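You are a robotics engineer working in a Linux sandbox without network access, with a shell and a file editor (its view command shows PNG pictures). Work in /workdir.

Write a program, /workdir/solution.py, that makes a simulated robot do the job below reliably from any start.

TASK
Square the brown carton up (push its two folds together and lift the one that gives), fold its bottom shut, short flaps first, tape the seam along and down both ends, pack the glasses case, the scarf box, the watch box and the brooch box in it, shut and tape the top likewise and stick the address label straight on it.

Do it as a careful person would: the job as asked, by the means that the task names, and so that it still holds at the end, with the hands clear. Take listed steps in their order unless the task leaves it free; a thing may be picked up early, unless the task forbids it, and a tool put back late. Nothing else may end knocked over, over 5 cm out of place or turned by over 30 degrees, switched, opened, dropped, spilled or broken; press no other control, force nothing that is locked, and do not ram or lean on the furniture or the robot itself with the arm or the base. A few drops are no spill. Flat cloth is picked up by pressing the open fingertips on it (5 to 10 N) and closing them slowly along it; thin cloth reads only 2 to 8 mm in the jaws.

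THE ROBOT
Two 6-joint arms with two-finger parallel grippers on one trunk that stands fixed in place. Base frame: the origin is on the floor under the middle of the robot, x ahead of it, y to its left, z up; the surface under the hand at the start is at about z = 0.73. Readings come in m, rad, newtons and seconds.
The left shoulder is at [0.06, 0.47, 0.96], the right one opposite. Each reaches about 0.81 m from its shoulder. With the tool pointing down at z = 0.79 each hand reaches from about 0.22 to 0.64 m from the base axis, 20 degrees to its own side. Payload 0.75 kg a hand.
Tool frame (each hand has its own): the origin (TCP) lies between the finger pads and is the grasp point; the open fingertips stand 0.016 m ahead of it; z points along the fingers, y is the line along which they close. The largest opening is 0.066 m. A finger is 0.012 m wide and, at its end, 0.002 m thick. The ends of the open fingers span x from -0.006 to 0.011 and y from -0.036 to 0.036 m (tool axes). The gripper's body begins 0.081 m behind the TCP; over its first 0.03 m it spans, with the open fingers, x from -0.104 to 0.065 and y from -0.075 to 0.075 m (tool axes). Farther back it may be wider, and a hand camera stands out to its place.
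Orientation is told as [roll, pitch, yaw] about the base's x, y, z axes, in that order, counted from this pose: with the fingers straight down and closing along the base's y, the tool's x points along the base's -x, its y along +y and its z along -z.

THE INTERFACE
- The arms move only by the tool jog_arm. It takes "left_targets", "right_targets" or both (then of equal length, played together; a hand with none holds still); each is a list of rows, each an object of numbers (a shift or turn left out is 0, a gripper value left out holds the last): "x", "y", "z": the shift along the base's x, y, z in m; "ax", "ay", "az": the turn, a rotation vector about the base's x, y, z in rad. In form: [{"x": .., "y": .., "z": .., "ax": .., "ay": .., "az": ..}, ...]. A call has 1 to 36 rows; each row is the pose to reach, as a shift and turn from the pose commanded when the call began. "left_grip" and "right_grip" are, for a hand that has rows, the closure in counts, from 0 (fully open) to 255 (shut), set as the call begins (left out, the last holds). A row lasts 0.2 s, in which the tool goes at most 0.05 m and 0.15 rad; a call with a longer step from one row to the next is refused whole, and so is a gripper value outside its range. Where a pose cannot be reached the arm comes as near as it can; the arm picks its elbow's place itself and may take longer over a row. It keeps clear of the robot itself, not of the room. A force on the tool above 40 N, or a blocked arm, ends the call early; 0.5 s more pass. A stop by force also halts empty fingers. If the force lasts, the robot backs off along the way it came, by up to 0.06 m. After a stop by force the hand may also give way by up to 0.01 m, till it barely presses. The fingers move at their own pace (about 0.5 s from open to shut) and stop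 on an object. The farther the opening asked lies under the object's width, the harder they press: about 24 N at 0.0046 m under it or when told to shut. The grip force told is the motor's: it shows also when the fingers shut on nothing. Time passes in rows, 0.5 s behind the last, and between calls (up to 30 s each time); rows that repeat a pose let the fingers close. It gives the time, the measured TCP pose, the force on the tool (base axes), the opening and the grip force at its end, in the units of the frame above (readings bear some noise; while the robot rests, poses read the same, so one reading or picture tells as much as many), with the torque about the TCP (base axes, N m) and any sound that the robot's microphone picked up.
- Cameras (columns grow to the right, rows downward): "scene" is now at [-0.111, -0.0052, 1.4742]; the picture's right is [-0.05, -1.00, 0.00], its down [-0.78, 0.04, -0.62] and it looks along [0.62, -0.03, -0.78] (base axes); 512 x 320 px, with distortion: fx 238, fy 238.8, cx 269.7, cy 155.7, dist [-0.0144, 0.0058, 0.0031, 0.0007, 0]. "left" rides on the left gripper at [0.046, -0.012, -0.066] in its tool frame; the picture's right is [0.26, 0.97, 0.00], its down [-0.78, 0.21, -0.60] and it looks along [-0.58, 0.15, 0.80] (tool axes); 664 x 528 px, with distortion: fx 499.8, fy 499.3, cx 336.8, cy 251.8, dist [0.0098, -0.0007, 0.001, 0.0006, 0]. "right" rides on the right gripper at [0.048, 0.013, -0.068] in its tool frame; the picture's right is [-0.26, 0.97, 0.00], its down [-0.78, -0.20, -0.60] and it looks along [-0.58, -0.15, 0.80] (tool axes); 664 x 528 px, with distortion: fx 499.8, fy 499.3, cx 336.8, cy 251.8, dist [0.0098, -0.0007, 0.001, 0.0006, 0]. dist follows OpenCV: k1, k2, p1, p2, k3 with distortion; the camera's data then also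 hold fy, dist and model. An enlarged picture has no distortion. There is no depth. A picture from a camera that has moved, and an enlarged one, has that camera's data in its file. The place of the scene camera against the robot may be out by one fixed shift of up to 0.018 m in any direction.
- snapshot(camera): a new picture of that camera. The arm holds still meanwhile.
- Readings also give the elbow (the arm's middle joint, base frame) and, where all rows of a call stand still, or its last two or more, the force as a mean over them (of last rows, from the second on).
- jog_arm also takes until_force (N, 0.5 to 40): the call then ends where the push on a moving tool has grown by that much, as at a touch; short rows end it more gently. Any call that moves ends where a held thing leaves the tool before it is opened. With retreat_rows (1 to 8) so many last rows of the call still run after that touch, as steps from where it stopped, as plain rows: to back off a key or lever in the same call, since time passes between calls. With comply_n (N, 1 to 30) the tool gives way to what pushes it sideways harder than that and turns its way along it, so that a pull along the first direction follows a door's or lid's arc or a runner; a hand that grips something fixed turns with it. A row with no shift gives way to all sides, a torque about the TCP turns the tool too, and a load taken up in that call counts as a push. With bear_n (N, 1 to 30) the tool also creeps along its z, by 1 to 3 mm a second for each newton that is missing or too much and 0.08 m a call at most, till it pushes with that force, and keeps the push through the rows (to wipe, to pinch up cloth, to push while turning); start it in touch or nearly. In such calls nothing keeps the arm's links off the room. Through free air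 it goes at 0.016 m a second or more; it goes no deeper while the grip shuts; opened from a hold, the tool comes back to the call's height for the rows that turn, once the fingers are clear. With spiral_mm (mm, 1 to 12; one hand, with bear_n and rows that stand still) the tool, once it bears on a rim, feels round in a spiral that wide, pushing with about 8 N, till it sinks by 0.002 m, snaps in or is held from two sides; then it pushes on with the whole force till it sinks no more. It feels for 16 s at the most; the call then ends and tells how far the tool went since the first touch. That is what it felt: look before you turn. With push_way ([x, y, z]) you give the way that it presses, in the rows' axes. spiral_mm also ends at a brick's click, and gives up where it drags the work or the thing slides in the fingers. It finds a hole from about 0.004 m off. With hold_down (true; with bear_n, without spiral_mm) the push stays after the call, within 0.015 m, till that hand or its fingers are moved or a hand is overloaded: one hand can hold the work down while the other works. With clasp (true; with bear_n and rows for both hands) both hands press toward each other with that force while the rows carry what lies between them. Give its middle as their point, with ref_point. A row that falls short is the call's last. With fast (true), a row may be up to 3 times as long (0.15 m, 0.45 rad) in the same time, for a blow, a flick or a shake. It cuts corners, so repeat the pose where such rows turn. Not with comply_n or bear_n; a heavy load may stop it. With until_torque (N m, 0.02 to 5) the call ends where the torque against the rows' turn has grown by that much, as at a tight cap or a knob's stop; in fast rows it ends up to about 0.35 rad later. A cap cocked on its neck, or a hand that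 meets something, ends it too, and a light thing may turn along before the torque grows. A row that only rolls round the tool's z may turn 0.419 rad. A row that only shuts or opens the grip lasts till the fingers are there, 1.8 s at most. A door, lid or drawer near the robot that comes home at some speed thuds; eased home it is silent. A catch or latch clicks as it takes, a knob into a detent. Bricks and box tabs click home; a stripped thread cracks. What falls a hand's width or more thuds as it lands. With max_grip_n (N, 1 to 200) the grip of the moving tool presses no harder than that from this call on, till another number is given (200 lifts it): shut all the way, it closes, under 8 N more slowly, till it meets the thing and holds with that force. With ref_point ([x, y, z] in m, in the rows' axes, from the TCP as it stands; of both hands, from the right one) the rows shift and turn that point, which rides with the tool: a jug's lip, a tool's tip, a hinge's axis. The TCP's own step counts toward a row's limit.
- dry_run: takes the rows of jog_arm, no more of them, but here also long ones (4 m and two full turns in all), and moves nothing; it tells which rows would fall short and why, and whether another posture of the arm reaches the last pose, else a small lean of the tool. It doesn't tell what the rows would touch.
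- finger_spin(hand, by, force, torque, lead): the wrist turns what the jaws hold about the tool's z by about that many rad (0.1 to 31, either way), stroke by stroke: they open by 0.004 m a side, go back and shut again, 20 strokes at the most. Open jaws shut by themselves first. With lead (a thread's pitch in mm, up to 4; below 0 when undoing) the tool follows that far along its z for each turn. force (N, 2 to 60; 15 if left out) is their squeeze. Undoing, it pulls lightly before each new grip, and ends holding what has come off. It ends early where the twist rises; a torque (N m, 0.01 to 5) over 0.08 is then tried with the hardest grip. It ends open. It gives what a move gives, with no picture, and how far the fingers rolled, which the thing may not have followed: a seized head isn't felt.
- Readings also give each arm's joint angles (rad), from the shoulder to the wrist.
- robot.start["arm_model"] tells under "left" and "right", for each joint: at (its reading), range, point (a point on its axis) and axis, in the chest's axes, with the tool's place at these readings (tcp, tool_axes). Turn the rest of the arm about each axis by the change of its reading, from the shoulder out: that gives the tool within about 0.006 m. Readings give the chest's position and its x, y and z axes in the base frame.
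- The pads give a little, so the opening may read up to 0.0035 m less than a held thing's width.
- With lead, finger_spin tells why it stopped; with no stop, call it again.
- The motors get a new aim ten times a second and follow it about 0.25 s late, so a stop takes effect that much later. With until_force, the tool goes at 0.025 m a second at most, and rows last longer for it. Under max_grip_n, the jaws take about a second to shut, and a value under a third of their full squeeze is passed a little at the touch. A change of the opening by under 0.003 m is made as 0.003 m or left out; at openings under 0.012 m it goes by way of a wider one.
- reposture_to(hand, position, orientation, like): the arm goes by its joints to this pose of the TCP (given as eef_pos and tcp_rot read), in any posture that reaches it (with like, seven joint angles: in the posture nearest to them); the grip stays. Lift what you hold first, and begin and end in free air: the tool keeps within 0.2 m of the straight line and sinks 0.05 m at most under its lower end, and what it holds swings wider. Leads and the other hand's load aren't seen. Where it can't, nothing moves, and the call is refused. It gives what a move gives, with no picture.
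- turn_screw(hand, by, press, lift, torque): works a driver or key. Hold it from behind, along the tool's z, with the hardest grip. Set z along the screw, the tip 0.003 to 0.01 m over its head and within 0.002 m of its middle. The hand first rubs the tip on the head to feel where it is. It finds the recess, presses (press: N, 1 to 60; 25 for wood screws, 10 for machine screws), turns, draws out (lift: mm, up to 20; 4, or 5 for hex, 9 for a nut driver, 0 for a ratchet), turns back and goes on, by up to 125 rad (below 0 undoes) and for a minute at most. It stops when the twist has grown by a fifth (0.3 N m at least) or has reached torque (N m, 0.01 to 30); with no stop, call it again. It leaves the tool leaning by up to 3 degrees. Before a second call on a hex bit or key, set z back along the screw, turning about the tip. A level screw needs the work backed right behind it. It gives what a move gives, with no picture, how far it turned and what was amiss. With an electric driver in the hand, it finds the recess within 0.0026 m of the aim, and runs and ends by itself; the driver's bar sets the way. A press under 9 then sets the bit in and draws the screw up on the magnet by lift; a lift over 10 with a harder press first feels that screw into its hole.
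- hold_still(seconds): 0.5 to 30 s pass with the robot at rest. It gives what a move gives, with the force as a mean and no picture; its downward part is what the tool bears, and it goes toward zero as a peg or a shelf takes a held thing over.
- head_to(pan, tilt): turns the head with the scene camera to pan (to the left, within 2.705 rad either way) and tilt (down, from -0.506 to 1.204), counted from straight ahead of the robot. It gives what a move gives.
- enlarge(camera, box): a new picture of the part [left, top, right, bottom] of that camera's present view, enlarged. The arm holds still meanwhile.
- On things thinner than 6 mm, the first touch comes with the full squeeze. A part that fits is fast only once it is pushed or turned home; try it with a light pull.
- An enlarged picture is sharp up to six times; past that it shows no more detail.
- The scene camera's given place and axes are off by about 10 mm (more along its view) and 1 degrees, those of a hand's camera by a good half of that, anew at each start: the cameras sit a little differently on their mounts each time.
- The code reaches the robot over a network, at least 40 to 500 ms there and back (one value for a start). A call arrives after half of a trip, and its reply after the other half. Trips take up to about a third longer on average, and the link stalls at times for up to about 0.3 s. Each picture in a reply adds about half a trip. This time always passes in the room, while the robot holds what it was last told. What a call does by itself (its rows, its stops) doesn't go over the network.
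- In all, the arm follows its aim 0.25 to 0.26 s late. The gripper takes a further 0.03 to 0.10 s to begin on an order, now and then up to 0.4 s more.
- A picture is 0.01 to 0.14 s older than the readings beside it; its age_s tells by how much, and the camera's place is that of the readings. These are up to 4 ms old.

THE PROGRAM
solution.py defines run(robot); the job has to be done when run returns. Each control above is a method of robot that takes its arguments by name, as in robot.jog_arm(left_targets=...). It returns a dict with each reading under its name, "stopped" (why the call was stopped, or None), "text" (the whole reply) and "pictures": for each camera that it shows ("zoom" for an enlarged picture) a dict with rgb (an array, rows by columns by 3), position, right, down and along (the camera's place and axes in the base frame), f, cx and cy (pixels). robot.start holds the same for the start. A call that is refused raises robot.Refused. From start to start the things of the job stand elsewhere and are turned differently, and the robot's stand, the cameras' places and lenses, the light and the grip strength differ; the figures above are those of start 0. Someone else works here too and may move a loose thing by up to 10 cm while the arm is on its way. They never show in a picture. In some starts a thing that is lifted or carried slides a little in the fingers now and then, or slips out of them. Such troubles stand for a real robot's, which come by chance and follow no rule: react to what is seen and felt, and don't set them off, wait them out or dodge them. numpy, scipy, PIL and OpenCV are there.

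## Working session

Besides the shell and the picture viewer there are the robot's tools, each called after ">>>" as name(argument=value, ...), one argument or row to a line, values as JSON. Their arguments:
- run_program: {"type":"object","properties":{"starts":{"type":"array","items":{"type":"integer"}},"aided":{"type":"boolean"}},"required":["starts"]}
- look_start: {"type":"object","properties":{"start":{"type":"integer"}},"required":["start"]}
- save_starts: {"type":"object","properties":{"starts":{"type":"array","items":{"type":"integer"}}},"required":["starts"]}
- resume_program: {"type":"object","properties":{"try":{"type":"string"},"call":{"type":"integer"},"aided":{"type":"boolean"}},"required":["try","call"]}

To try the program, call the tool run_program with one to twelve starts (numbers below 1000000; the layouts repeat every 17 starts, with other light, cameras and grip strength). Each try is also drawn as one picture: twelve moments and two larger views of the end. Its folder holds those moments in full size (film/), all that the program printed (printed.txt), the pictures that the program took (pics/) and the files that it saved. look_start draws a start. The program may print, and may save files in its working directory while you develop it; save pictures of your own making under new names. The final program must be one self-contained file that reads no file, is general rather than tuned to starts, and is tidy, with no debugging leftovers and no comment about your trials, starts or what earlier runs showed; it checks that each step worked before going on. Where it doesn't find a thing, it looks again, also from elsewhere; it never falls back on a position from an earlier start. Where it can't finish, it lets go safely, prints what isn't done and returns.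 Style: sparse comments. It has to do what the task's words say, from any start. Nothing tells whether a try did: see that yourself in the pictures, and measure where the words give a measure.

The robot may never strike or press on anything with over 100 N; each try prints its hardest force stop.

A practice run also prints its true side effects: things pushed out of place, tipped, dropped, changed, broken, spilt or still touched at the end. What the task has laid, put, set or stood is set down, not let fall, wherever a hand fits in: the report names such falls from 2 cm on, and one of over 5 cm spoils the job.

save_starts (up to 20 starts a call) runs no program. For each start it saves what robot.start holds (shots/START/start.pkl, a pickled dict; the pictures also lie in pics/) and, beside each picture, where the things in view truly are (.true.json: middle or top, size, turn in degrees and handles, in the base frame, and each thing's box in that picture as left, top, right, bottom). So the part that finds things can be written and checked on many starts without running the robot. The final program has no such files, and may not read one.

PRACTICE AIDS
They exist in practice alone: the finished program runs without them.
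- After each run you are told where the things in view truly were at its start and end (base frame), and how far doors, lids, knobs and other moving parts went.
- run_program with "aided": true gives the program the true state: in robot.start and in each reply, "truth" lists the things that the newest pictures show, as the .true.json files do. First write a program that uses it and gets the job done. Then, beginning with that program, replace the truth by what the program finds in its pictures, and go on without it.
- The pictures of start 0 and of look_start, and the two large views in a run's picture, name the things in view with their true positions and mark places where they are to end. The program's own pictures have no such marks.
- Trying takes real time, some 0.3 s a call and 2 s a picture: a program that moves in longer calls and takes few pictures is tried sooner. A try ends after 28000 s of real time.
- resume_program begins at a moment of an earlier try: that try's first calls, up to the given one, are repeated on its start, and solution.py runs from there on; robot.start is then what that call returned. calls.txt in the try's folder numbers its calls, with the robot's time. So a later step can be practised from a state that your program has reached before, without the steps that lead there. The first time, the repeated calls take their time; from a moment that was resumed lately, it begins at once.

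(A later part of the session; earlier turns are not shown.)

```bash
cd /workdir && ls -la src dev && ls runs | tail -5 && ls runs/032_start1 runs/032_start22
```

```text
dev:
total 80
drwxr-xr-x  3 agent agent  4096 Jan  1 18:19 .
drwxr-xr-x 10 agent agent  4096 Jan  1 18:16 ..
drwxr-xr-x  2 agent agent  4096 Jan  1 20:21 __pycache__
-rw-r--r--  1 agent agent  1366 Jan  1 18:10 cal.py
-rw-r--r--  1 agent agent  5251 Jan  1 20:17 env.py
-rw-r--r--  1 agent agent  1547 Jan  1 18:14 fit1.py
-rw-r--r--  1 agent agent   833 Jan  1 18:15 fit2.py
-rw-r--r--  1 agent agent   721 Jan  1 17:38 fitk.py
-rw-r--r--  1 agent agent   772 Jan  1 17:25 kin.py
-rwxr-xr-x  1 agent agent   249 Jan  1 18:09 last.sh
-rw-r--r--  1 agent agent 11469 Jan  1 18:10 lib.py
-rw-r--r--  1 agent agent   855 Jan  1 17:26 mont.py
-rw-r--r--  1 agent agent  3150 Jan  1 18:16 optcal.py
-rw-r--r--  1 agent agent   598 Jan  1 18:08 orth.py
-rw-r--r--  1 agent agent   736 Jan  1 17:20 overview.py
-rw-r--r--  1 agent agent  1044 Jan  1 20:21 step.py
-rw-r--r--  1 agent agent  1092 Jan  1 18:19 tcal.py

src:
total 52
drwxr-xr-x  2 agent agent  4096 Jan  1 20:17 .
drwxr-xr-x 10 agent agent  4096 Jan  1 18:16 ..
-rw-r--r--  1 agent agent  5481 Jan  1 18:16 10_geometry.py
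-rw-r--r--  1 agent agent 11594 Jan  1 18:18 20_rig.py
-rw-r--r--  1 agent agent  5777 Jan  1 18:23 30_calibration.py
-rw-r--r--  1 agent agent  9940 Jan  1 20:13 50_carton.py
-rw-r--r--  1 agent agent  1355 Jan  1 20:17 60_tape.py
029_start1
030_start1
031_start1
032_start1
032_start22
runs/032_start1:
calls.txt
film
film.png
fric.pkl
pics
printed.txt
solution.py

runs/032_start22:
calls.txt
film
film.png
fric.pkl
pics
printed.txt
solution.py
```

```bash
cd /workdir && cat src/10_geometry.py src/20_rig.py
```

```text
"""Squares, folds, tapes, packs and labels a carton with two arms."""
import cv2
import numpy as np
from scipy.optimize import least_squares, minimize
from scipy.spatial.transform import Rotation

HANDS = ("left", "right")
SIDE = {"left": 1, "right": -1}
TABLE = 0.73
X, Y, Z = np.eye(3)
DOWN = np.diag([-1.0, 1.0, -1.0])
rad = np.radians


class Failed(Exception):
    """A step did not work and trying again has not helped."""


def vec(*a):
    return np.array(a[0] if len(a) == 1 else a, float)


def norm(v):
    return float(np.linalg.norm(v))


def unit(v):
    return vec(v) / norm(v)


def wrap(a, period=2 * np.pi):
    return (a + period / 2) % period - period / 2


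def heading(a):
    return vec(np.cos(a), np.sin(a), 0)


def bearing(v):
    return float(np.arctan2(v[1], v[0]))


def turn(v):
    return Rotation.from_rotvec(v).as_matrix()


def rotvec(R):
    return Rotation.from_matrix(R).as_rotvec()


def spin(axis, a):
    """Rotation matrices about base axis 0, 1 or 2."""
    a = np.asarray(a, float)
    R = np.zeros(a.shape + (3, 3))
    i, j = (axis + 1) % 3, (axis + 2) % 3
    R[..., axis, axis] = 1
    R[..., i, i] = R[..., j, j] = np.cos(a)
    R[..., j, i] = np.sin(a)
    R[..., i, j] = -np.sin(a)
    return R


def rx(a):
    return spin(0, a)


def ry(a):
    return spin(1, a)


def rz(a):
    return spin(2, a)


def facing(z, x):
    """Tool axes with the fingers along z and the tool's x as near x as can be."""
    z = unit(z)
    x = unit(x - z * (x @ z))
    return np.c_[x, np.cross(z, x), z]


def tip_at(point, R):
    return point - 0.016 * R[:, 2], R


def between(a, b, t):
    return a[0] + (b[0] - a[0]) * t, turn(rotvec(b[1] @ a[1].T) * t) @ a[1]


# Arm kinematics

LOWER = vec(-3.054, -1.815, 0.035, -3.054, 0.15, -3.054)
UPPER = vec(3.054, 1.2217, 3.106, 3.054, 2.199, 3.054)
STIFFNESS = vec(62, 220, 200, 20, 40, 15)
UPPER_ARM = vec(0.0595, 0, 0.3)


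def shoulder(hand):
    return vec(0.06, 0.47 * SIDE[hand], 0.96)


def chain(hand, q):
    """TCP, tool axes, elbow and wrist for one or many sets of joint angles."""
    q, s = np.asarray(q), -SIDE[hand]
    R = rz(s * q[..., 0]) @ ry(q[..., 1])
    elbow = shoulder(hand) + R @ UPPER_ARM
    R = R @ ry(q[..., 2])
    wrist = elbow + 0.3 * R[..., 2]
    R = R @ rz(s * q[..., 3]) @ ry(q[..., 4]) @ rz(s * q[..., 5])
    return wrist + 0.2 * R[..., 2], R, elbow, wrist


def forward(hand, q):
    return chain(hand, q)[:2]


def inverse(hand, p, R):
    """Joint angles for a pose; the arm is stretched toward one that is too far."""
    w = p - 0.2 * R[:, 2] - shoulder(hand)
    link, kink = norm(UPPER_ARM), np.arctan2(UPPER_ARM[0], UPPER_ARM[2])
    bend = np.arccos(np.clip((w @ w - link ** 2 - 0.09) / (0.6 * link), -1, 1))
    lean = np.arctan2(norm(w[:2]), w[2]) - np.arctan2(0.3 * np.sin(bend), link + 0.3 * np.cos(bend))
    M = (rz(bearing(w)) @ ry(lean + bend)).T @ R
    s = -SIDE[hand]
    return vec(s * bearing(w), lean - kink, bend + kink, s * np.arctan2(M[1, 2], M[0, 2]),
               np.arccos(np.clip(M[2, 2], -1, 1)), s * np.arctan2(M[2, 1], -M[2, 0]))


def slack(hand, pose):
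    """How far, in rad, the nearest joint is from its end or the arm from being stretched."""
    q = inverse(hand, *pose)
    return min((q - LOWER).min(), (UPPER - q).min(), (q[2] - 0.33) / 2)


def pressing(hand, pose, force, point=None):
    """The pose to command so that the soft arm, held at this pose, exerts this force."""
    q = inverse(hand, *pose)
    p, R = forward(hand, q)
    local = np.zeros(3) if point is None else R.T @ (point - p)
    ps, Rs = forward(hand, q + np.eye(6) * 1e-5)
    torque = (ps + Rs @ local - p - R @ local) @ force / 1e-5
    return forward(hand, q + torque / STIFFNESS)


# Clearance: the arm is a set of balls, the room a set of upright boxes

HAND_BALLS = vec([(0, s * y, z, r) for s in (-1, 1) for y, z, r in
                  ((0.028, 0.006, 0.012), (0.034, -0.02, 0.018), (0.04, -0.05, 0.026), (0.05, -0.1, 0.03))]
                 + [(0, 0, -0.1, 0.035), (-0.05, 0, -0.1, 0.03), (-0.08, 0, -0.1, 0.028),
                    (0.046, 0, -0.072, 0.024), (0, 0, -0.15, 0.042), (0, 0, -0.2, 0.042)])


def balls(hand, q, load=()):
    p, R, elbow, wrist = chain(hand, np.atleast_2d(q))
    local = np.vstack([HAND_BALLS, *load])
    t = np.linspace(0, 0.85, 6)[:, None]
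    centres = np.concatenate([p[:, None] + np.einsum("nij,kj->nki", R, local[:, :3]),
                              elbow[:, None] + t * (wrist - elbow)[:, None]], 1)
    return centres, np.r_[local[:, 3], np.full(len(t), 0.04)]


def block(centre, yaw, half_x, half_y, top):
    return vec(centre[0], centre[1], yaw, half_x, half_y, top)


def gap_to_blocks(centres, radii, blocks):
    b = vec(blocks)
    d = centres[..., None, :2] - b[:, :2]
    c, s = np.cos(b[:, 2]), np.sin(b[:, 2])
    out = np.stack([abs(d[..., 0] * c + d[..., 1] * s) - b[:, 3], abs(d[..., 1] * c - d[..., 0] * s) - b[:, 4],
                    centres[..., None, 2] - b[:, 5]])
    gap = np.linalg.norm(np.maximum(out, 0), axis=0) + np.minimum(out.max(0), 0)
    return (gap.min(-1) - radii).min(-1)


def gap_between(a, b):
    d = np.linalg.norm(a[0][:, :, None] - b[0][:, None], axis=-1) - a[1][:, None] - b[1]
    return d.min((1, 2))


def joint_line(points, step):
    out = [points[0][None]]
        n = int(abs(b - a).max() / step) + 1
        out.append(a + (b - a) * np.arange(1, n + 1)[:, None] / n)
    return np.vstack(out)


# Cameras

class View:
    """A picture with the place and axes (right, down, along) of its camera."""

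    def __init__(self, picture):
        self.rgb = np.ascontiguousarray(picture["rgb"], np.uint8)
        self.place = vec(picture["position"])
        u, _, v = np.linalg.svd(np.c_[picture["right"], picture["down"], picture["along"]])
        self.axes = u @ v
        self.focal = vec(picture["f"], picture.get("fy", picture["f"]))
        self.middle = vec(picture["cx"], picture["cy"])
        self.dist = vec(picture.get("dist", np.zeros(5)))

    def pixel(self, points):
        d = (np.asarray(points, float) - self.place) @ self.axes
        x, y = np.moveaxis(np.clip(d[..., :2] / np.maximum(d[..., 2:], 1e-3), -2, 2), -1, 0)
        k1, k2, p1, p2, k3 = self.dist
        r = x * x + y * y
        g = 1 + k1 * r + k2 * r ** 2 + k3 * r ** 3
        bent = [x * g + 2 * p1 * x * y + p2 * (r + 2 * x * x), y * g + 2 * p2 * x * y + p1 * (r + 2 * y * y)]
        return np.stack(bent, -1) * self.focal + self.middle

    def sees(self, points, margin=2):
        uv = self.pixel(points)
        return ((uv > margin) & (uv < vec(self.rgb.shape[1::-1]) - 1 - margin)).all(-1)

    def sample(self, grid, image=None):
        uv = self.pixel(grid).astype(np.float32)
        return cv2.remap(self.rgb if image is None else image, uv[..., 0], uv[..., 1], cv2.INTER_LINEAR)


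def plane(origin, down, right, rows, cols):
    return origin + np.arange(rows)[:, None, None] * down + np.arange(cols)[:, None] * right


# Motion

ROOM = {"table": block((0, 0), 0, 3, 3, TABLE), "platform": block((-0.83, 0), 0, 1, 1, 0.85),
        "mast": block((-1, 0), 0, 1, 0.25, 2), "back": block((1.66, 0), 0, 1, 3, 0.98),
        "left base": block((0.06, 0.47), 0, 0.06, 0.06, 0.98), "right base": block((0.06, -0.47), 0, 0.06, 0.06, 0.98)}
PARK = {"left": (vec(0.32, 0.5, 1.02), DOWN), "right": (vec(0.3, -0.64, 1.02), DOWN)}


class Rig:
    """Moves the arms in true coordinates and takes pictures with corrected cameras."""

    def __init__(self, robot):
        self.robot, self.now = robot, robot.start
        self.offset = {h: np.zeros(6) for h in HANDS}
        self.askew = {c: np.zeros(6) for c in HANDS + ("scene",)}
        self.sent = {h: self.reading(h) for h in HANDS}
        self.aim = dict(self.sent)
        self.trim = {h: np.zeros(6) for h in HANDS}
        self.unsure = set(HANDS)
        self.load = {h: () for h in HANDS}
        self.blocks = dict(ROOM, clutter=block((0, 0), 0, 3, 3, 0.82))
        self.mount, self.overview = {}, None
        for h in HANDS:
            view, (p, R) = View(robot.start["pictures"][h]), self.reading(h)
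            self.mount[h] = R.T @ (view.place - p), R.T @ view.axes

    def reading(self, hand):
        return vec(self.now[hand + "_eef_pos"]), Rotation.from_euler("xyz", self.now[hand + "_tcp_rot"]).as_matrix() @ DOWN

    def joints(self, hand):
        return np.delete(vec(self.now[hand + "_joint angles"]), 2) + self.offset[hand]

    def pose(self, hand):
        return forward(hand, self.joints(hand))

    def width(self, hand):
        return self.now[hand + "_gripper_width"]

    def as_read(self, hand, pose):
        p, R = forward(hand, inverse(hand, *pose) - self.offset[hand])
        return p + self.trim[hand][:3], turn(self.trim[hand][3:]) @ R

    def as_true(self, hand, pose):
        p, R = pose[0] - self.trim[hand][:3], turn(-self.trim[hand][3:]) @ pose[1]
        return forward(hand, inverse(hand, p, R) + self.offset[hand])

    def follow(self, ways, speed=0.03, swing=0.12, rest=0, grips=None, **options):
        """Leads the hands through equally long lists of poses. Tells why they stopped early, if they did."""
        rows = {h: [self.sent[h]] for h in ways}
        for poses in zip(*ways.values()):
            legs = {h: (rows[h][-1], self.as_read(h, pose)) for h, pose in zip(ways, poses)}
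            n = 1 + int(max(max(norm(b[0] - a[0]) / speed, norm(rotvec(b[1] @ a[1].T)) / swing) for a, b in legs.values()))
            for h, (a, b) in legs.items():
                rows[h] += [between(a, b, (i + 1) / n) for i in range(n)]
        rows = {h: r[1:] + r[-1:] * rest for h, r in rows.items()}
        for h, opening in (grips or {}).items():
            options[h + "_grip"] = int(round(255 * (1 - np.clip(opening / 0.066, 0, 1))))
        while any(rows.values()):
            n = min(next((i for i, (_, R) in enumerate(r) if i == 36 or norm(rotvec(R @ self.sent[h][1].T)) > 2.8), len(r))
                    for h, r in rows.items())
            for h, r in rows.items():
                p0, R0 = self.sent[h]
                options[h + "_targets"] = [dict(zip(("x", "y", "z", "ax", "ay", "az"), np.r_[p - p0, rotvec(R @ R0.T)].tolist()))
                                           for p, R in r[:n]]
            self.now = self.robot.jog_arm(**options)
            why = self.now["stopped"] or ("out of reach" if "out of reach" in self.now["text"] else None)
            if why:
                for h in ways:
                    self.sent[h] = self.reading(h)
                    self.aim[h] = self.as_true(h, self.sent[h])
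                    self.unsure.add(h)
                return why
            for h, r in rows.items():
                self.sent[h], rows[h] = r[n - 1], r[n:]
        for h, way in ways.items():
            self.aim[h] = way[-1]
        return None

    def line(self, hand, *poses, grip=None, **options):
        return self.follow({hand: poses}, grips=None if grip is None else {hand: grip}, **options)

    def shift(self, hand, by, **options):
        return self.line(hand, (self.aim[hand][0] + by, self.aim[hand][1]), **options)

    def grip(self, hand, opening, rest=3, **options):
        self.line(hand, self.aim[hand], grip=opening, rest=rest, **options)
        return self.width(hand)

    def settle(self, *hands, within=0.0025):
        """Takes out what friction and sag leave between the aimed and the reached pose."""
        for _ in range(4):
            misses = {h: np.r_[self.aim[h][0] - self.pose(h)[0], rotvec(self.aim[h][1] @ self.pose(h)[1].T)] for h in hands}
            off = [h for h in hands if norm(misses[h][:3]) > within or norm(misses[h][3:]) > 12 * within]
            if not off:
                return
            for h in off:
                self.trim[h] = np.clip(self.trim[h] + misses[h], -vec(1, 1, 1, 4, 4, 4) * 0.025, vec(1, 1, 1, 4, 4, 4) * 0.025)
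            self.follow({h: [self.aim[h]] for h in off}, rest=1)

    def resync(self, hand):
        """After a stop the commanded pose is not known exactly, so it is set anew."""
        p, R = self.reading(hand)
        try:
            self.now = self.robot.reposture_to(hand=hand, position=p.tolist(), orientation=list(self.now[hand + "_tcp_rot"]),
                                               like=list(self.now[hand + "_joint angles"]))
        except self.robot.Refused:
            return
        self.sent[hand], self.trim[hand] = (p, R), np.zeros(6)
        self.aim[hand] = self.as_true(hand, (p, R))
        self.unsure.discard(hand)

    def route(self, hand, goal, beside):
        other = HANDS[1 - HANDS.index(hand)]
        still = balls(other, beside, self.load[other])
        start = inverse(hand, *self.aim[hand])

        def gaps(q):
            moving = balls(hand, q, self.load[hand])
            return np.minimum(gap_to_blocks(*moving, list(self.blocks.values())), gap_between(moving, still))

        ends, rng = gaps(vec(start, goal)) - 0.004, np.random.default_rng(0)
        up = vec(0, -0.25, 0, 0, 0, 0)
        tries = [[start + up * a, goal + up * b] for a, b in ((0, 0), (0, 1), (1, 0), (1, 1), (2, 1), (1, 2), (2, 2))]
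        for spread in np.linspace(0.1, 0.9, 500):
            tries.append([start + (goal - start) * t + up + rng.normal(0, spread, 6) for t in (0.25, 0.75)])
        for vias in tries:
            q = joint_line([start, *[v if norm(v - e) == 0 else np.clip(v, LOWER + 0.12, UPPER - 0.12)
                                     for v, e in zip(vias, (start, goal))], goal], 0.035)
            need = np.minimum(np.minimum(ends[0] + 0.08 * abs(q - start).max(1), ends[1] + 0.08 * abs(q - goal).max(1)), 0.02)
            if q[:, 2].min() > min(0.33, start[2], goal[2]) - 0.01 and (gaps(q) > need).all():
                return q
        raise Failed(f"no free way for the {hand} arm")

    def travel(self, goals, pace=1.0, grips=None, **options):
        """Brings hands to poses through free air, by their joints."""
        for h in self.unsure & set(goals):
            self.resync(h)
        at, routes = {h: inverse(h, *self.aim[h]) for h in HANDS}, {}
        for h, pose in goals.items():
            at[h] = inverse(h, *pose)
            routes[h] = self.route(h, at[h], at[HANDS[1 - HANDS.index(h)]])
            self.trim[h] = np.zeros(6)
        n, timed = 1, {}
        for h, q in routes.items():
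            p, R = forward(h, q)
            cost = np.max([np.linalg.norm(np.diff(p, axis=0), axis=1) / 0.043, abs(np.diff(q, axis=0)).max(1) / 0.17,
                           Rotation.from_matrix(R[1:] @ R[:-1].transpose(0, 2, 1)).magnitude() / 0.135], 0)
            timed[h] = np.r_[0, np.cumsum(cost + 1e-9)] / pace
            n = max(n, int(timed[h][-1]) + 1)
        rows = {h: np.c_[tuple(np.interp(np.linspace(0, t[-1], n + 1)[1:], t, c) for c in routes[h].T)] for h, t in timed.items()}
        together = len(rows) == 1 or gap_between(*[balls(h, rows[h], self.load[h]) for h in HANDS]).min() > 0.02
        for group in [list(rows)] if together else [[h] for h in rows]:
            why = self.follow({h: list(zip(*forward(h, rows[h]))) for h in group}, speed=0.049, swing=0.148, rest=1,
                              grips={h: g for h, g in (grips or {}).items() if h in group}, **options)
            if why:
                return why
        return None

    def go(self, hand, pose, grip=None, **options):
        return self.travel({hand: pose}, grips=None if grip is None else {hand: grip}, **options)

    def park(self, *hands):
        self.travel({h: PARK[h] for h in hands})

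    def camera(self, name, given, offset=None, askew=None):
        """Where a camera truly is. Given is its told place and axes or, on a hand, the arm's read joints."""
        e = self.askew[name] if askew is None else askew
        if name == "scene":
            return given[0] + e[:3], turn(e[3:]) @ given[1]
        p, R = forward(name, given + (self.offset[name] if offset is None else offset))
        return p + R @ (self.mount[name][0] + e[:3]), R @ turn(e[3:]) @ self.mount[name][1]

    def corrected(self, name, picture):
        view = View(picture)
        view.name, view.given = name, (view.place, view.axes)
        if name != "scene":
            R = view.axes @ self.mount[name][1].T
            view.given = inverse(name, view.place - R @ self.mount[name][0], R)
        view.place, view.axes = self.camera(name, view.given)
        return view

    def look(self, name):
        return self.corrected(name, self.robot.snapshot(camera=name)["pictures"][name])

    def zoom(self, point, times):
        """An enlarged picture of the scene camera round a point."""
        if self.overview is None:
            self.overview = self.look("scene")
        size = vec(self.overview.rgb.shape[1::-1])
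        half = size / times / 2
        uv = np.clip(self.overview.pixel(point), half, size - 1 - half)
        reply = self.robot.enlarge(camera="scene", box=[int(v) for v in np.r_[uv - half, uv + half]])
        return self.corrected("scene", reply["pictures"]["zoom"])
```

```bash
cd /workdir && cat src/30_calibration.py src/50_carton.py src/60_tape.py
```

```text
# Calibration: joint offsets and camera mounts from what all three cameras see of the table

SURVEY = {"left": vec((0.11, -0.28, 2.42, 1.01, 1.16, -0.3), (1.33, 0.92, 0.89, -1.2, 1.72, -1.37),
                      (1.33, -0.1, 2.16, -1.02, 1.24, -0.49), (1.03, 0.3, 1.93, -1.6, 0.4, -0.43),
                      (0.45, 0.44, 1.44, 0.97, 0.75, 2.37), (1.12, 0.69, 0.96, 0.1, 1.03, 1.13)),
          "right": vec((0.27, 0.72, 1.27, 1.14, 1.66, 0.23), (0.22, -0.51, 2.61, 1.64, 0.7, 0.59),
                       (-0.1, 0.04, 1.79, 0.41, 1.62, -0.64), (0.82, 0.27, 1.62, -0.2, 0.86, -1.31),
                       (1.17, 0.93, 0.92, -1.23, 1.67, -1.93), (1.38, 0.33, 1.81, -1.51, 0.72, -2.12))}


def survey(rig):
    rig.now = rig.robot.head_to(pan=-0.15, tilt=0.87)
    rig.park(*HANDS)
    views = [rig.zoom(vec(0.48, y, TABLE), 3.3) for y in (0.12, -0.33)]
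    for hand in HANDS:
        for q in SURVEY[hand]:
            rig.go(hand, forward(hand, q), grip=0.066)
            views.append(rig.look(hand))
        rig.park(hand)
    return views


def landmarks(view):
    """Spots of a picture, found in its view from above: their rays in camera axes, places and descriptors."""
    grid = plane(vec(0.8, 0.45, 0.745), -X * 0.001, -Y * 0.001, 600, 1100)
    grey = view.sample(grid, cv2.cvtColor(view.rgb, cv2.COLOR_RGB2GRAY))
    usable = view.sees(grid, 6) & (np.linalg.norm(grid - view.place, axis=-1) < view.focal[0] * 0.0016)
    grey = np.clip(grey * (150 / max(np.median(grey[usable]), 20)), 0, 255).astype(np.uint8)
    usable = cv2.erode(usable.astype(np.uint8), np.ones((11, 11), np.uint8))
    sift = cv2.SIFT_create(900, contrastThreshold=0.008)
    spots = {k.pt: k for k in sift.detect(grey, usable) if k.size < 22}
    for k in spots.values():
        k.angle = 0
    spots, looks = sift.compute(grey, list(spots.values()))
    if not spots:
        return np.zeros((0, 3)), np.zeros((0, 3)), np.zeros((0, 128))
    uv = vec([k.pt for k in spots]) - 0.25
    places = grid[0, 0] - 0.001 * (uv[:, 1:] * X + uv[:, :1] * Y)
    rays = (places - view.place) @ view.axes
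    return rays / np.linalg.norm(rays, axis=1)[:, None], places, np.sqrt(looks / looks.sum(1)[:, None])


def match_views(views):
    """Pairs of rays that may show the same spot, as view numbers and rays."""
    found = [landmarks(v) for v in views]
    pairs = []
    for i, (rays_a, places_a, looks_a) in enumerate(found):
        for j, (rays_b, places_b, looks_b) in enumerate(found[:i]):
            if min(len(rays_a), len(rays_b)) < 3 or views[i].name == views[j].name == "scene":
                continue
            d = np.sqrt(np.maximum(2 - 2 * looks_a @ looks_b.T, 0))
            d[np.linalg.norm(places_a[:, None, :2] - places_b[:, :2], axis=-1) > 0.09] = 0.7
            best, two = d.argmin(1), np.partition(d, 1, axis=1)
            for a in np.flatnonzero((two[:, 0] < 0.75 * two[:, 1]) & (two[:, 0] < 0.42) & (d.argmin(0)[best] == np.arange(len(best)))):
                pairs.append(((i, a), (j, best[a])))
    return found, pairs


def calibrate(rig, views):
    """Fits the offsets. Gives the number of spots that agree."""
    found, pairs = match_views(views)
    spread = np.r_[[0.015, 0.012, 0.012, 0.04, 0.03, 0.06] * 2, ([0.005] * 3 + [0.01] * 3) * 2, [0.015] * 3, [0.02] * 3]

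    def unpack(x):
        x = (x * spread).reshape(5, 6)
        return dict(zip(HANDS, x[:2])), dict(zip(HANDS + ("scene",), x[2:]))

    def misses(x, track, view, ray):
        offset, askew = unpack(x)
        cameras = [rig.camera(v.name, v.given, offset.get(v.name), askew[v.name]) for v in views]
        origin = vec([c[0] for c in cameras])[view]
        way = np.einsum("nij,nj->ni", vec([c[1] for c in cameras])[view], ray)
        across = np.eye(3) - way[:, :, None] * way[:, None]
        lhs, rhs = np.tile(np.diag([0, 0, 1e-4]), (track.max() + 1, 1, 1)), np.tile(1e-4 * 0.75 * Z, (track.max() + 1, 1))
        np.add.at(lhs, track, across)
        np.add.at(rhs, track, np.einsum("nij,nj->ni", across, origin))
        points = np.linalg.solve(lhs, rhs[..., None])[track, :, 0]
        return np.einsum("nij,nj->ni", across, points - origin), points[:, 2]

    def listed(tracks):
        rows = [(t, i, found[i][0][a]) for t, spots in enumerate(tracks) for i, a in spots]
        return [np.array(column) for column in zip(*rows)]

    def agreeing(tracks, x, limit, band):
        data = listed(tracks)
        miss, height = misses(x, *data)
        bad = set(data[0][(np.linalg.norm(miss, axis=1) > limit) | (abs(height - 0.775) > band)])
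        return [t for k, t in enumerate(tracks) if k not in bad]

    def fit(tracks, x, scale):
        data = listed(tracks)

        def residuals(x):
            miss = misses(x, *data)[0] / scale
            size = (miss ** 2).sum(1, keepdims=True) + 1e-12
            return np.r_[(miss * np.sqrt(np.log1p(size) / size)).ravel() * 0.5, x]
        return least_squares(residuals, x, diff_step=None, max_nfev=12).x

    x = np.zeros(len(spread))
    for limit, band, scale in ((0.02, 0.12, 0.004), (0.006, 0.08, 0.0015), (0.002, 0.07, 0.0007)):
        kept = agreeing(pairs, x, limit, band) if pairs else []
        if len(kept) < 60:
            return 0
        x = fit(kept, x, scale)
    group = {}
    for a, b in agreeing(pairs, x, 0.001, 0.065):
        joined = group.get(a, {a}) | group.get(b, {b})
        group.update(dict.fromkeys(joined, joined))
    tracks = agreeing([sorted(t) for t in {frozenset(t) for t in group.values()}], x, 0.003, 0.065)
    rig.offset, rig.askew = unpack(fit(tracks, x, 0.0006))
    for h in HANDS:
        rig.aim[h] = rig.as_true(h, rig.sent[h])
    for view in views + [rig.overview]:
        view.place, view.axes = rig.camera(view.name, view.given)
    return len(tracks)


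# Handling the carton

LONG, SHORT, WALL, FLAP, BOARD = 0.24, 0.17, 0.101, 0.085, 0.0035
FULL = 0.066


class Box:
    """The squared carton standing with an end up: middle, bearing of its long side and height of its rim."""

    def __init__(self, middle, yaw, rim):
        self.middle, self.yaw, self.rim = vec(middle[0], middle[1], 0), yaw, rim
        self.along, self.across = heading(yaw), heading(yaw + np.pi / 2)

    def at(self, along, across, up=0.0):
        return self.middle + self.along * along + self.across * across + Z * (self.rim + up)

    def near_yaw(self, yaw):
        return Box(self.middle, yaw + wrap(self.yaw - yaw, np.pi), self.rim)

    def block(self, up=FLAP + 0.005, splay=0.0):
        return block(self.middle, self.yaw, LONG / 2 + 0.005, SHORT / 2 + 0.005 + splay, self.rim + up)


def roomiest(hand, ways):
    """Of several ways for a hand, the one that keeps its joints farthest from their ends."""
    def worth(way):
        q = vec([inverse(hand, *pose) for pose in way])
        jump = abs(np.diff(q, axis=0)).max() if len(q) > 1 else 0
        return min(min(slack(hand, pose) for pose in way), 0.3) - 0.02 * abs(q[:, 5]).max() - (jump > 2)
    return max(ways, key=worth)


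def square_up(rig, middle, left):
    """Pushes the folds of the flat carton together and bends it past square, so that it springs back to square."""
    middle = vec(middle[0], middle[1], TABLE)
    fold, hinge = middle + left * LONG / 2, middle - left * LONG / 2 + Z * BOARD

    def pusher(angle, lean, push=0.0, press=0.0, clear=0.0, above=0.0):
        a = rad(angle)
        corner = hinge + SHORT * (Z * np.sin(a) - left * np.cos(a)) + Z * (BOARD + above) - left * clear
        R = facing(-Z * np.cos(rad(lean)) - left * np.sin(rad(lean)), left)
        return pressing("right", (corner - R @ vec(0.0095, 0, 0.005), R), unit(fold - corner) * push - Z * press, corner)

    def stopper(push=0.0, press=0.0, clear=0.0, above=0.0, tilt=28):
        point = fold + left * (0.002 + clear) + Z * (0.001 + above)
        R = facing(-left * np.sin(rad(tilt)) - Z * np.cos(rad(tilt)), np.cross(Z, left))
        return pressing("left", tip_at(point, R), -left * push - Z * press, point)

    rig.blocks["clutter"][5] = 0.80
    rig.travel({"left": stopper(clear=0.014, above=0.1), "right": pusher(2, -7, clear=0.014, above=0.1)},
               grips={"left": 0, "right": 0.035})
    rig.follow({"left": [stopper(clear=0.014, above=0.02)], "right": [pusher(2, -7, clear=0.014, above=0.02)]})
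    rig.settle(*HANDS)
    rig.follow({"left": [stopper(clear=0.014), stopper(0, 7), stopper(10, 7)],
                "right": [pusher(2, -7, clear=0.014), pusher(2, -7), pusher(2, -7, 11)]}, speed=0.008, rest=1)
    steps = ((7, -7, 11), (12, -7, 10), (20, -7, 8), (30, -3, 6))
    rig.follow({"left": [stopper(s[2], 7) for s in steps], "right": [pusher(*s) for s in steps]}, speed=0.008)
    rig.note(f"raised")
    if now(rig, "left wall") < 10: raise Failed("flat")
    rig.follow({"left": [stopper(3, 6), stopper(2, 3), stopper(1, 0, -0.002, 0.012, 34), stopper(1, 0, 0.001, 0.022, 40)],
                "right": [pusher(45, 6, 5), pusher(60, 14, 5), pusher(75, 22, 5), pusher(88, 28, 4.5)]}, speed=0.012)
    rig.line("right", pusher(90, 29, 2, 4))
    rig.line("left", stopper(0, 0, 0.03, 0.04, 40), stopper(0, 0, 0.1, 0.14, 40), stopper(0, 0, 0.2, 0.2))
    rig.line("right", *[pusher(a, 25 + (a - 72) / 4, 2, 4) for a in (100, 110, 120, 128, 135)], speed=0.015, rest=2)
    rig.note("overbent")
    rig.robot.hold_still(seconds=15)
    rig.line("right", *[pusher(a, 25 + (a - 72) / 4, above=0.016 * min(1, (135 - a) / 25)) for a in (125, 110, 95, 85)],
             pusher(82, 20, above=0.07), speed=0.02)


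def clasp(rig, middle, axis, half, offset, target, target_axis, angle, lift):
    """Takes the carton between the fingertips by two opposite walls, turns it about their axis and sets it down."""
    def hands(centre, n, gap, roll, tilt, push=0.0):
        out = {}
        for hand in HANDS:
            M = turn(n * roll)
            point = centre + SIDE[hand] * n * (half + gap) + M @ offset
            R = facing(-SIDE[hand] * n, M @ (-Z * np.sign(np.cos(angle / 2) - 0.1)))
            R = turn(R[:, 1] * np.sign(R[2, 0]) * -tilt * abs(R[2, 0])) @ R
            out[hand] = pressing(hand, tip_at(point, R), -SIDE[hand] * n * push, point)
        return out

    def lead(steps, **options):
        return rig.follow({h: [s[h] for s in steps] for h in HANDS}, **options)

    tilt, push = rad(15), 4.5
    rig.travel(hands(middle + Z * 0.05, axis, 0.04, 0, tilt), grips=dict.fromkeys(HANDS, 0.045))
    lead([hands(middle, axis, 0.015, 0, tilt)], speed=0.02)
    rig.settle(*HANDS)
    lead([hands(middle, axis, 0, 0, tilt, push)], speed=0.008, rest=1)
    rig.note("clasped")
    top = vec(target[0], target[1], lift)
    steps = [hands(middle + Z * 0.03, axis, 0, 0, tilt, push)]
    for t in np.linspace(0, 1, 1 + int(abs(angle) / rad(10)))[1:]:
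        s = min(1, 0.3 + 2 * t)
        steps.append(hands(middle + (top - middle) * s, unit(axis + (target_axis - axis) * s), 0, angle * t, tilt, push))
    lead(steps, speed=0.02, swing=0.1, rest=1)
    rig.note("turned")
    lead([hands(target, target_axis, 0, angle, tilt, push)], speed=0.012, rest=1)
    rig.note("down")
    lead([hands(target, target_axis, 0.012, angle, tilt)], speed=0.01)
    lead([hands(target + Z * 0.02, target_axis, 0.06, angle, tilt)])


def flap_way(hand, hinge, inward, arc, tilt=rad(40)):
    """Poses that lead the upper fingertip of the open, tilted hand round a hinge: (angle from upright, radius, force)."""
    ways = []
    for sign in (1, -1):
        R = facing(inward * np.sin(tilt) - Z * np.cos(tilt), sign * np.cross(Z, inward))
        finger = R @ vec(0.003, 0.034 * np.sign(R[2, 1]), 0.016)
        way = []
        for angle, radius, force in arc:
            out, onward = Z * np.cos(rad(angle)) + inward * np.sin(rad(angle)), inward * np.cos(rad(angle)) - Z * np.sin(rad(angle))
            point = hinge + out * radius - onward * BOARD
            way.append(pressing(hand, (point - finger, R), onward * force, point))
        ways.append(way)
    return roomiest(hand, ways)


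def fold_short_flaps(rig, box, seconds=30):
    """Both short flaps at once, well past flat, so that they stay down."""
    box = box.near_yaw(np.pi / 2)
    arc = [(-35, 0.06, 0), (-15, 0.05, 0)] + [(a, 0.045, 2) for a in range(0, 135, 15)] + [(140, 0.045, 5)]
    ways = {h: flap_way(h, box.at(SIDE[h] * LONG / 2, 0, -0.004), -SIDE[h] * box.along, arc) for h in HANDS}
    rig.travel({h: w[0] for h, w in ways.items()}, grips=dict.fromkeys(HANDS, FULL))
    rig.follow({h: w[1:2] for h, w in ways.items()})
    rig.settle(*HANDS)
    rig.follow({h: w[2:8] for h, w in ways.items()}, speed=0.01)
    rig.follow({h: w[8:] for h, w in ways.items()}, speed=0.01, rest=2)
    rig.note("bent")
    rig.robot.hold_still(seconds=seconds)
    rig.follow({h: [(w[-1][0] + Z * 0.05, w[-1][1]), (w[0][0] + Z * 0.03, w[0][1])] for h, w in ways.items()}, speed=0.02)


def swing_round(rig, box, target):
    """Pinches the long flap nearer to the right arm and slides the carton to the target."""
    angle = wrap(target.yaw - box.yaw, np.pi) if abs(wrap(target.yaw - box.yaw)) > rad(120) else wrap(target.yaw - box.yaw)
    half = Box((box.middle + target.middle) / 2, box.yaw + angle / 2, box.rim)
    side = np.sign(half.across @ (shoulder("right") - half.middle))
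    ways = []
    for sign in (1, -1):
        stages = [Box(box.middle + (target.middle - box.middle) * t, box.yaw + angle * t, box.rim) for t in np.linspace(0, 1, 10)]
        ways.append([(b.at(0, side * (SHORT + BOARD) / 2, FLAP - 0.02), facing(-Z, sign * b.along)) for b in stages])
    way = roomiest("right", ways)
    rig.go("right", (way[0][0] + Z * 0.06, way[0][1]), grip=0.05)
    rig.line("right", way[0], speed=0.02)
    rig.settle("right")
    rig.grip("right", 0)
    rig.note("pinched")
    rig.line("right", *[(p + Z * 0.004, R) for p, R in way], speed=0.015, swing=0.08)
    rig.settle("right")
    rig.note("swung")
    rig.grip("right", 0.04)
    rig.shift("right", Z * 0.06)


def on_seam(box, along, across=0.0, up=0.0, force=0 * Z):
    """The open left hand with its fingertips astride the seam."""
    way = unit(box.along - box.across)
    R = facing(way * np.sin(rad(42)) - Z * np.cos(rad(42)), -way)
    point = box.at(along, across, BOARD + 0.004 + up)
    return pressing("left", tip_at(point, R), force, point)


def fold_long_flaps(rig, box, along):
    """Each hand folds a flap; the left one ends up holding both."""
    R = facing(box.across * np.sin(rad(35)) - Z * np.cos(rad(35)), box.across)

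    def right(inward, up, push=2.5, press=0.0):
        point = box.at(along, inward - SHORT / 2 - 0.008, up + 0.003)
        return pressing("right", tip_at(point, R), box.across * push - Z * press, point)

    def left(inward, up, push=2.5, press=0.0):
        return on_seam(box, along, SHORT / 2 + 0.031 - inward, up - BOARD, -box.across * push - Z * press)

    start = [(0, 0.06), (0.02, 0.06), (0.04, 0.056), (0.055, 0.046)]
    rig.travel({"left": left(-0.03, 0.06, 0), "right": right(-0.03, 0.06, 0)}, grips=dict.fromkeys(HANDS, FULL))
    rig.settle(*HANDS)
    rig.follow({"left": [left(*s) for s in start], "right": [right(*s) for s in start]}, speed=0.012)
    rig.note("half")
    rig.follow({"left": [left(0.063, 0.03, 2, 1), left(0.068, 0.018, 1, 2), left(0.07, 0.016, 1, 2)],
                "right": [right(0.056, 0.028, 2, 2), right(0.048, 0.012, 1, 3), right(0.044, BOARD, 0, 5)]}, speed=0.012)
    rig.note("folded")
    rig.line("left", on_seam(box, along, 0.02, 0.008, -box.across * 2), on_seam(box, along, 0, 0.004, -box.across * 2),
             on_seam(box, along, force=-Z * 7), speed=0.01, rest=1)
    rig.note("astride")
    rig.line("right", right(0.04, 0.03, 0), right(-0.03, 0.08, 0))
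    rig.note("held")


# Taping. The gun's axes: u from handle to roller, v toward the roll, w along the roller; its origin is in the roller.

ROLLER = 0.0125
GUN_GRIP = vec(-0.192, 0.043, -0.011)
GUN_BALLS = vec((0, 0, 0, 0.03), (-0.05, 0.02, 0, 0.03), (-0.108, 0.06, 0, 0.06), (-0.2, 0.043, 0, 0.022), (-0.275, 0.043, 0, 0.022))


def hold_gun(rig, origin, axes):
    rig.gun = origin, axes
    rig.load["right"] = [np.c_[origin + GUN_BALLS[:, :3] @ axes.T, GUN_BALLS[:, 3]]]


def gun_at(rig, origin, axes, force=0 * Z):
    R = axes @ rig.gun[1].T
    return pressing("right", (origin - R @ rig.gun[0], R), force, origin)


def fetch_gun(rig, origin, yaw):
    axes = rz(yaw)
    p, R = origin + axes @ GUN_GRIP, axes @ DOWN
    rig.go("right", (p + Z * 0.09, R), grip=0.055)
    rig.line("right", (p + Z * 0.012, R), speed=0.02)
    rig.settle("right")
    rig.line("right", (p, R), speed=0.01)
    rig.grip("right", 0, max_grip_n=200)
    hold_gun(rig, R.T @ (origin - p), R.T @ axes)
    rig.line("right", (p + Z * 0.05, R), (p + Z * 0.14, turn(axes[:, 0] * rad(25)) @ R))


def rolling(rig, box, along, up, pitch, force=0 * Z):
    """The roller's axis across the seam, the gun's nose down by pitch."""
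    u = box.along * np.cos(rad(pitch)) - Z * np.sin(rad(pitch))
    return gun_at(rig, box.at(along, 0, up), np.c_[u, np.cross(-box.across, u), -box.across], force)
```

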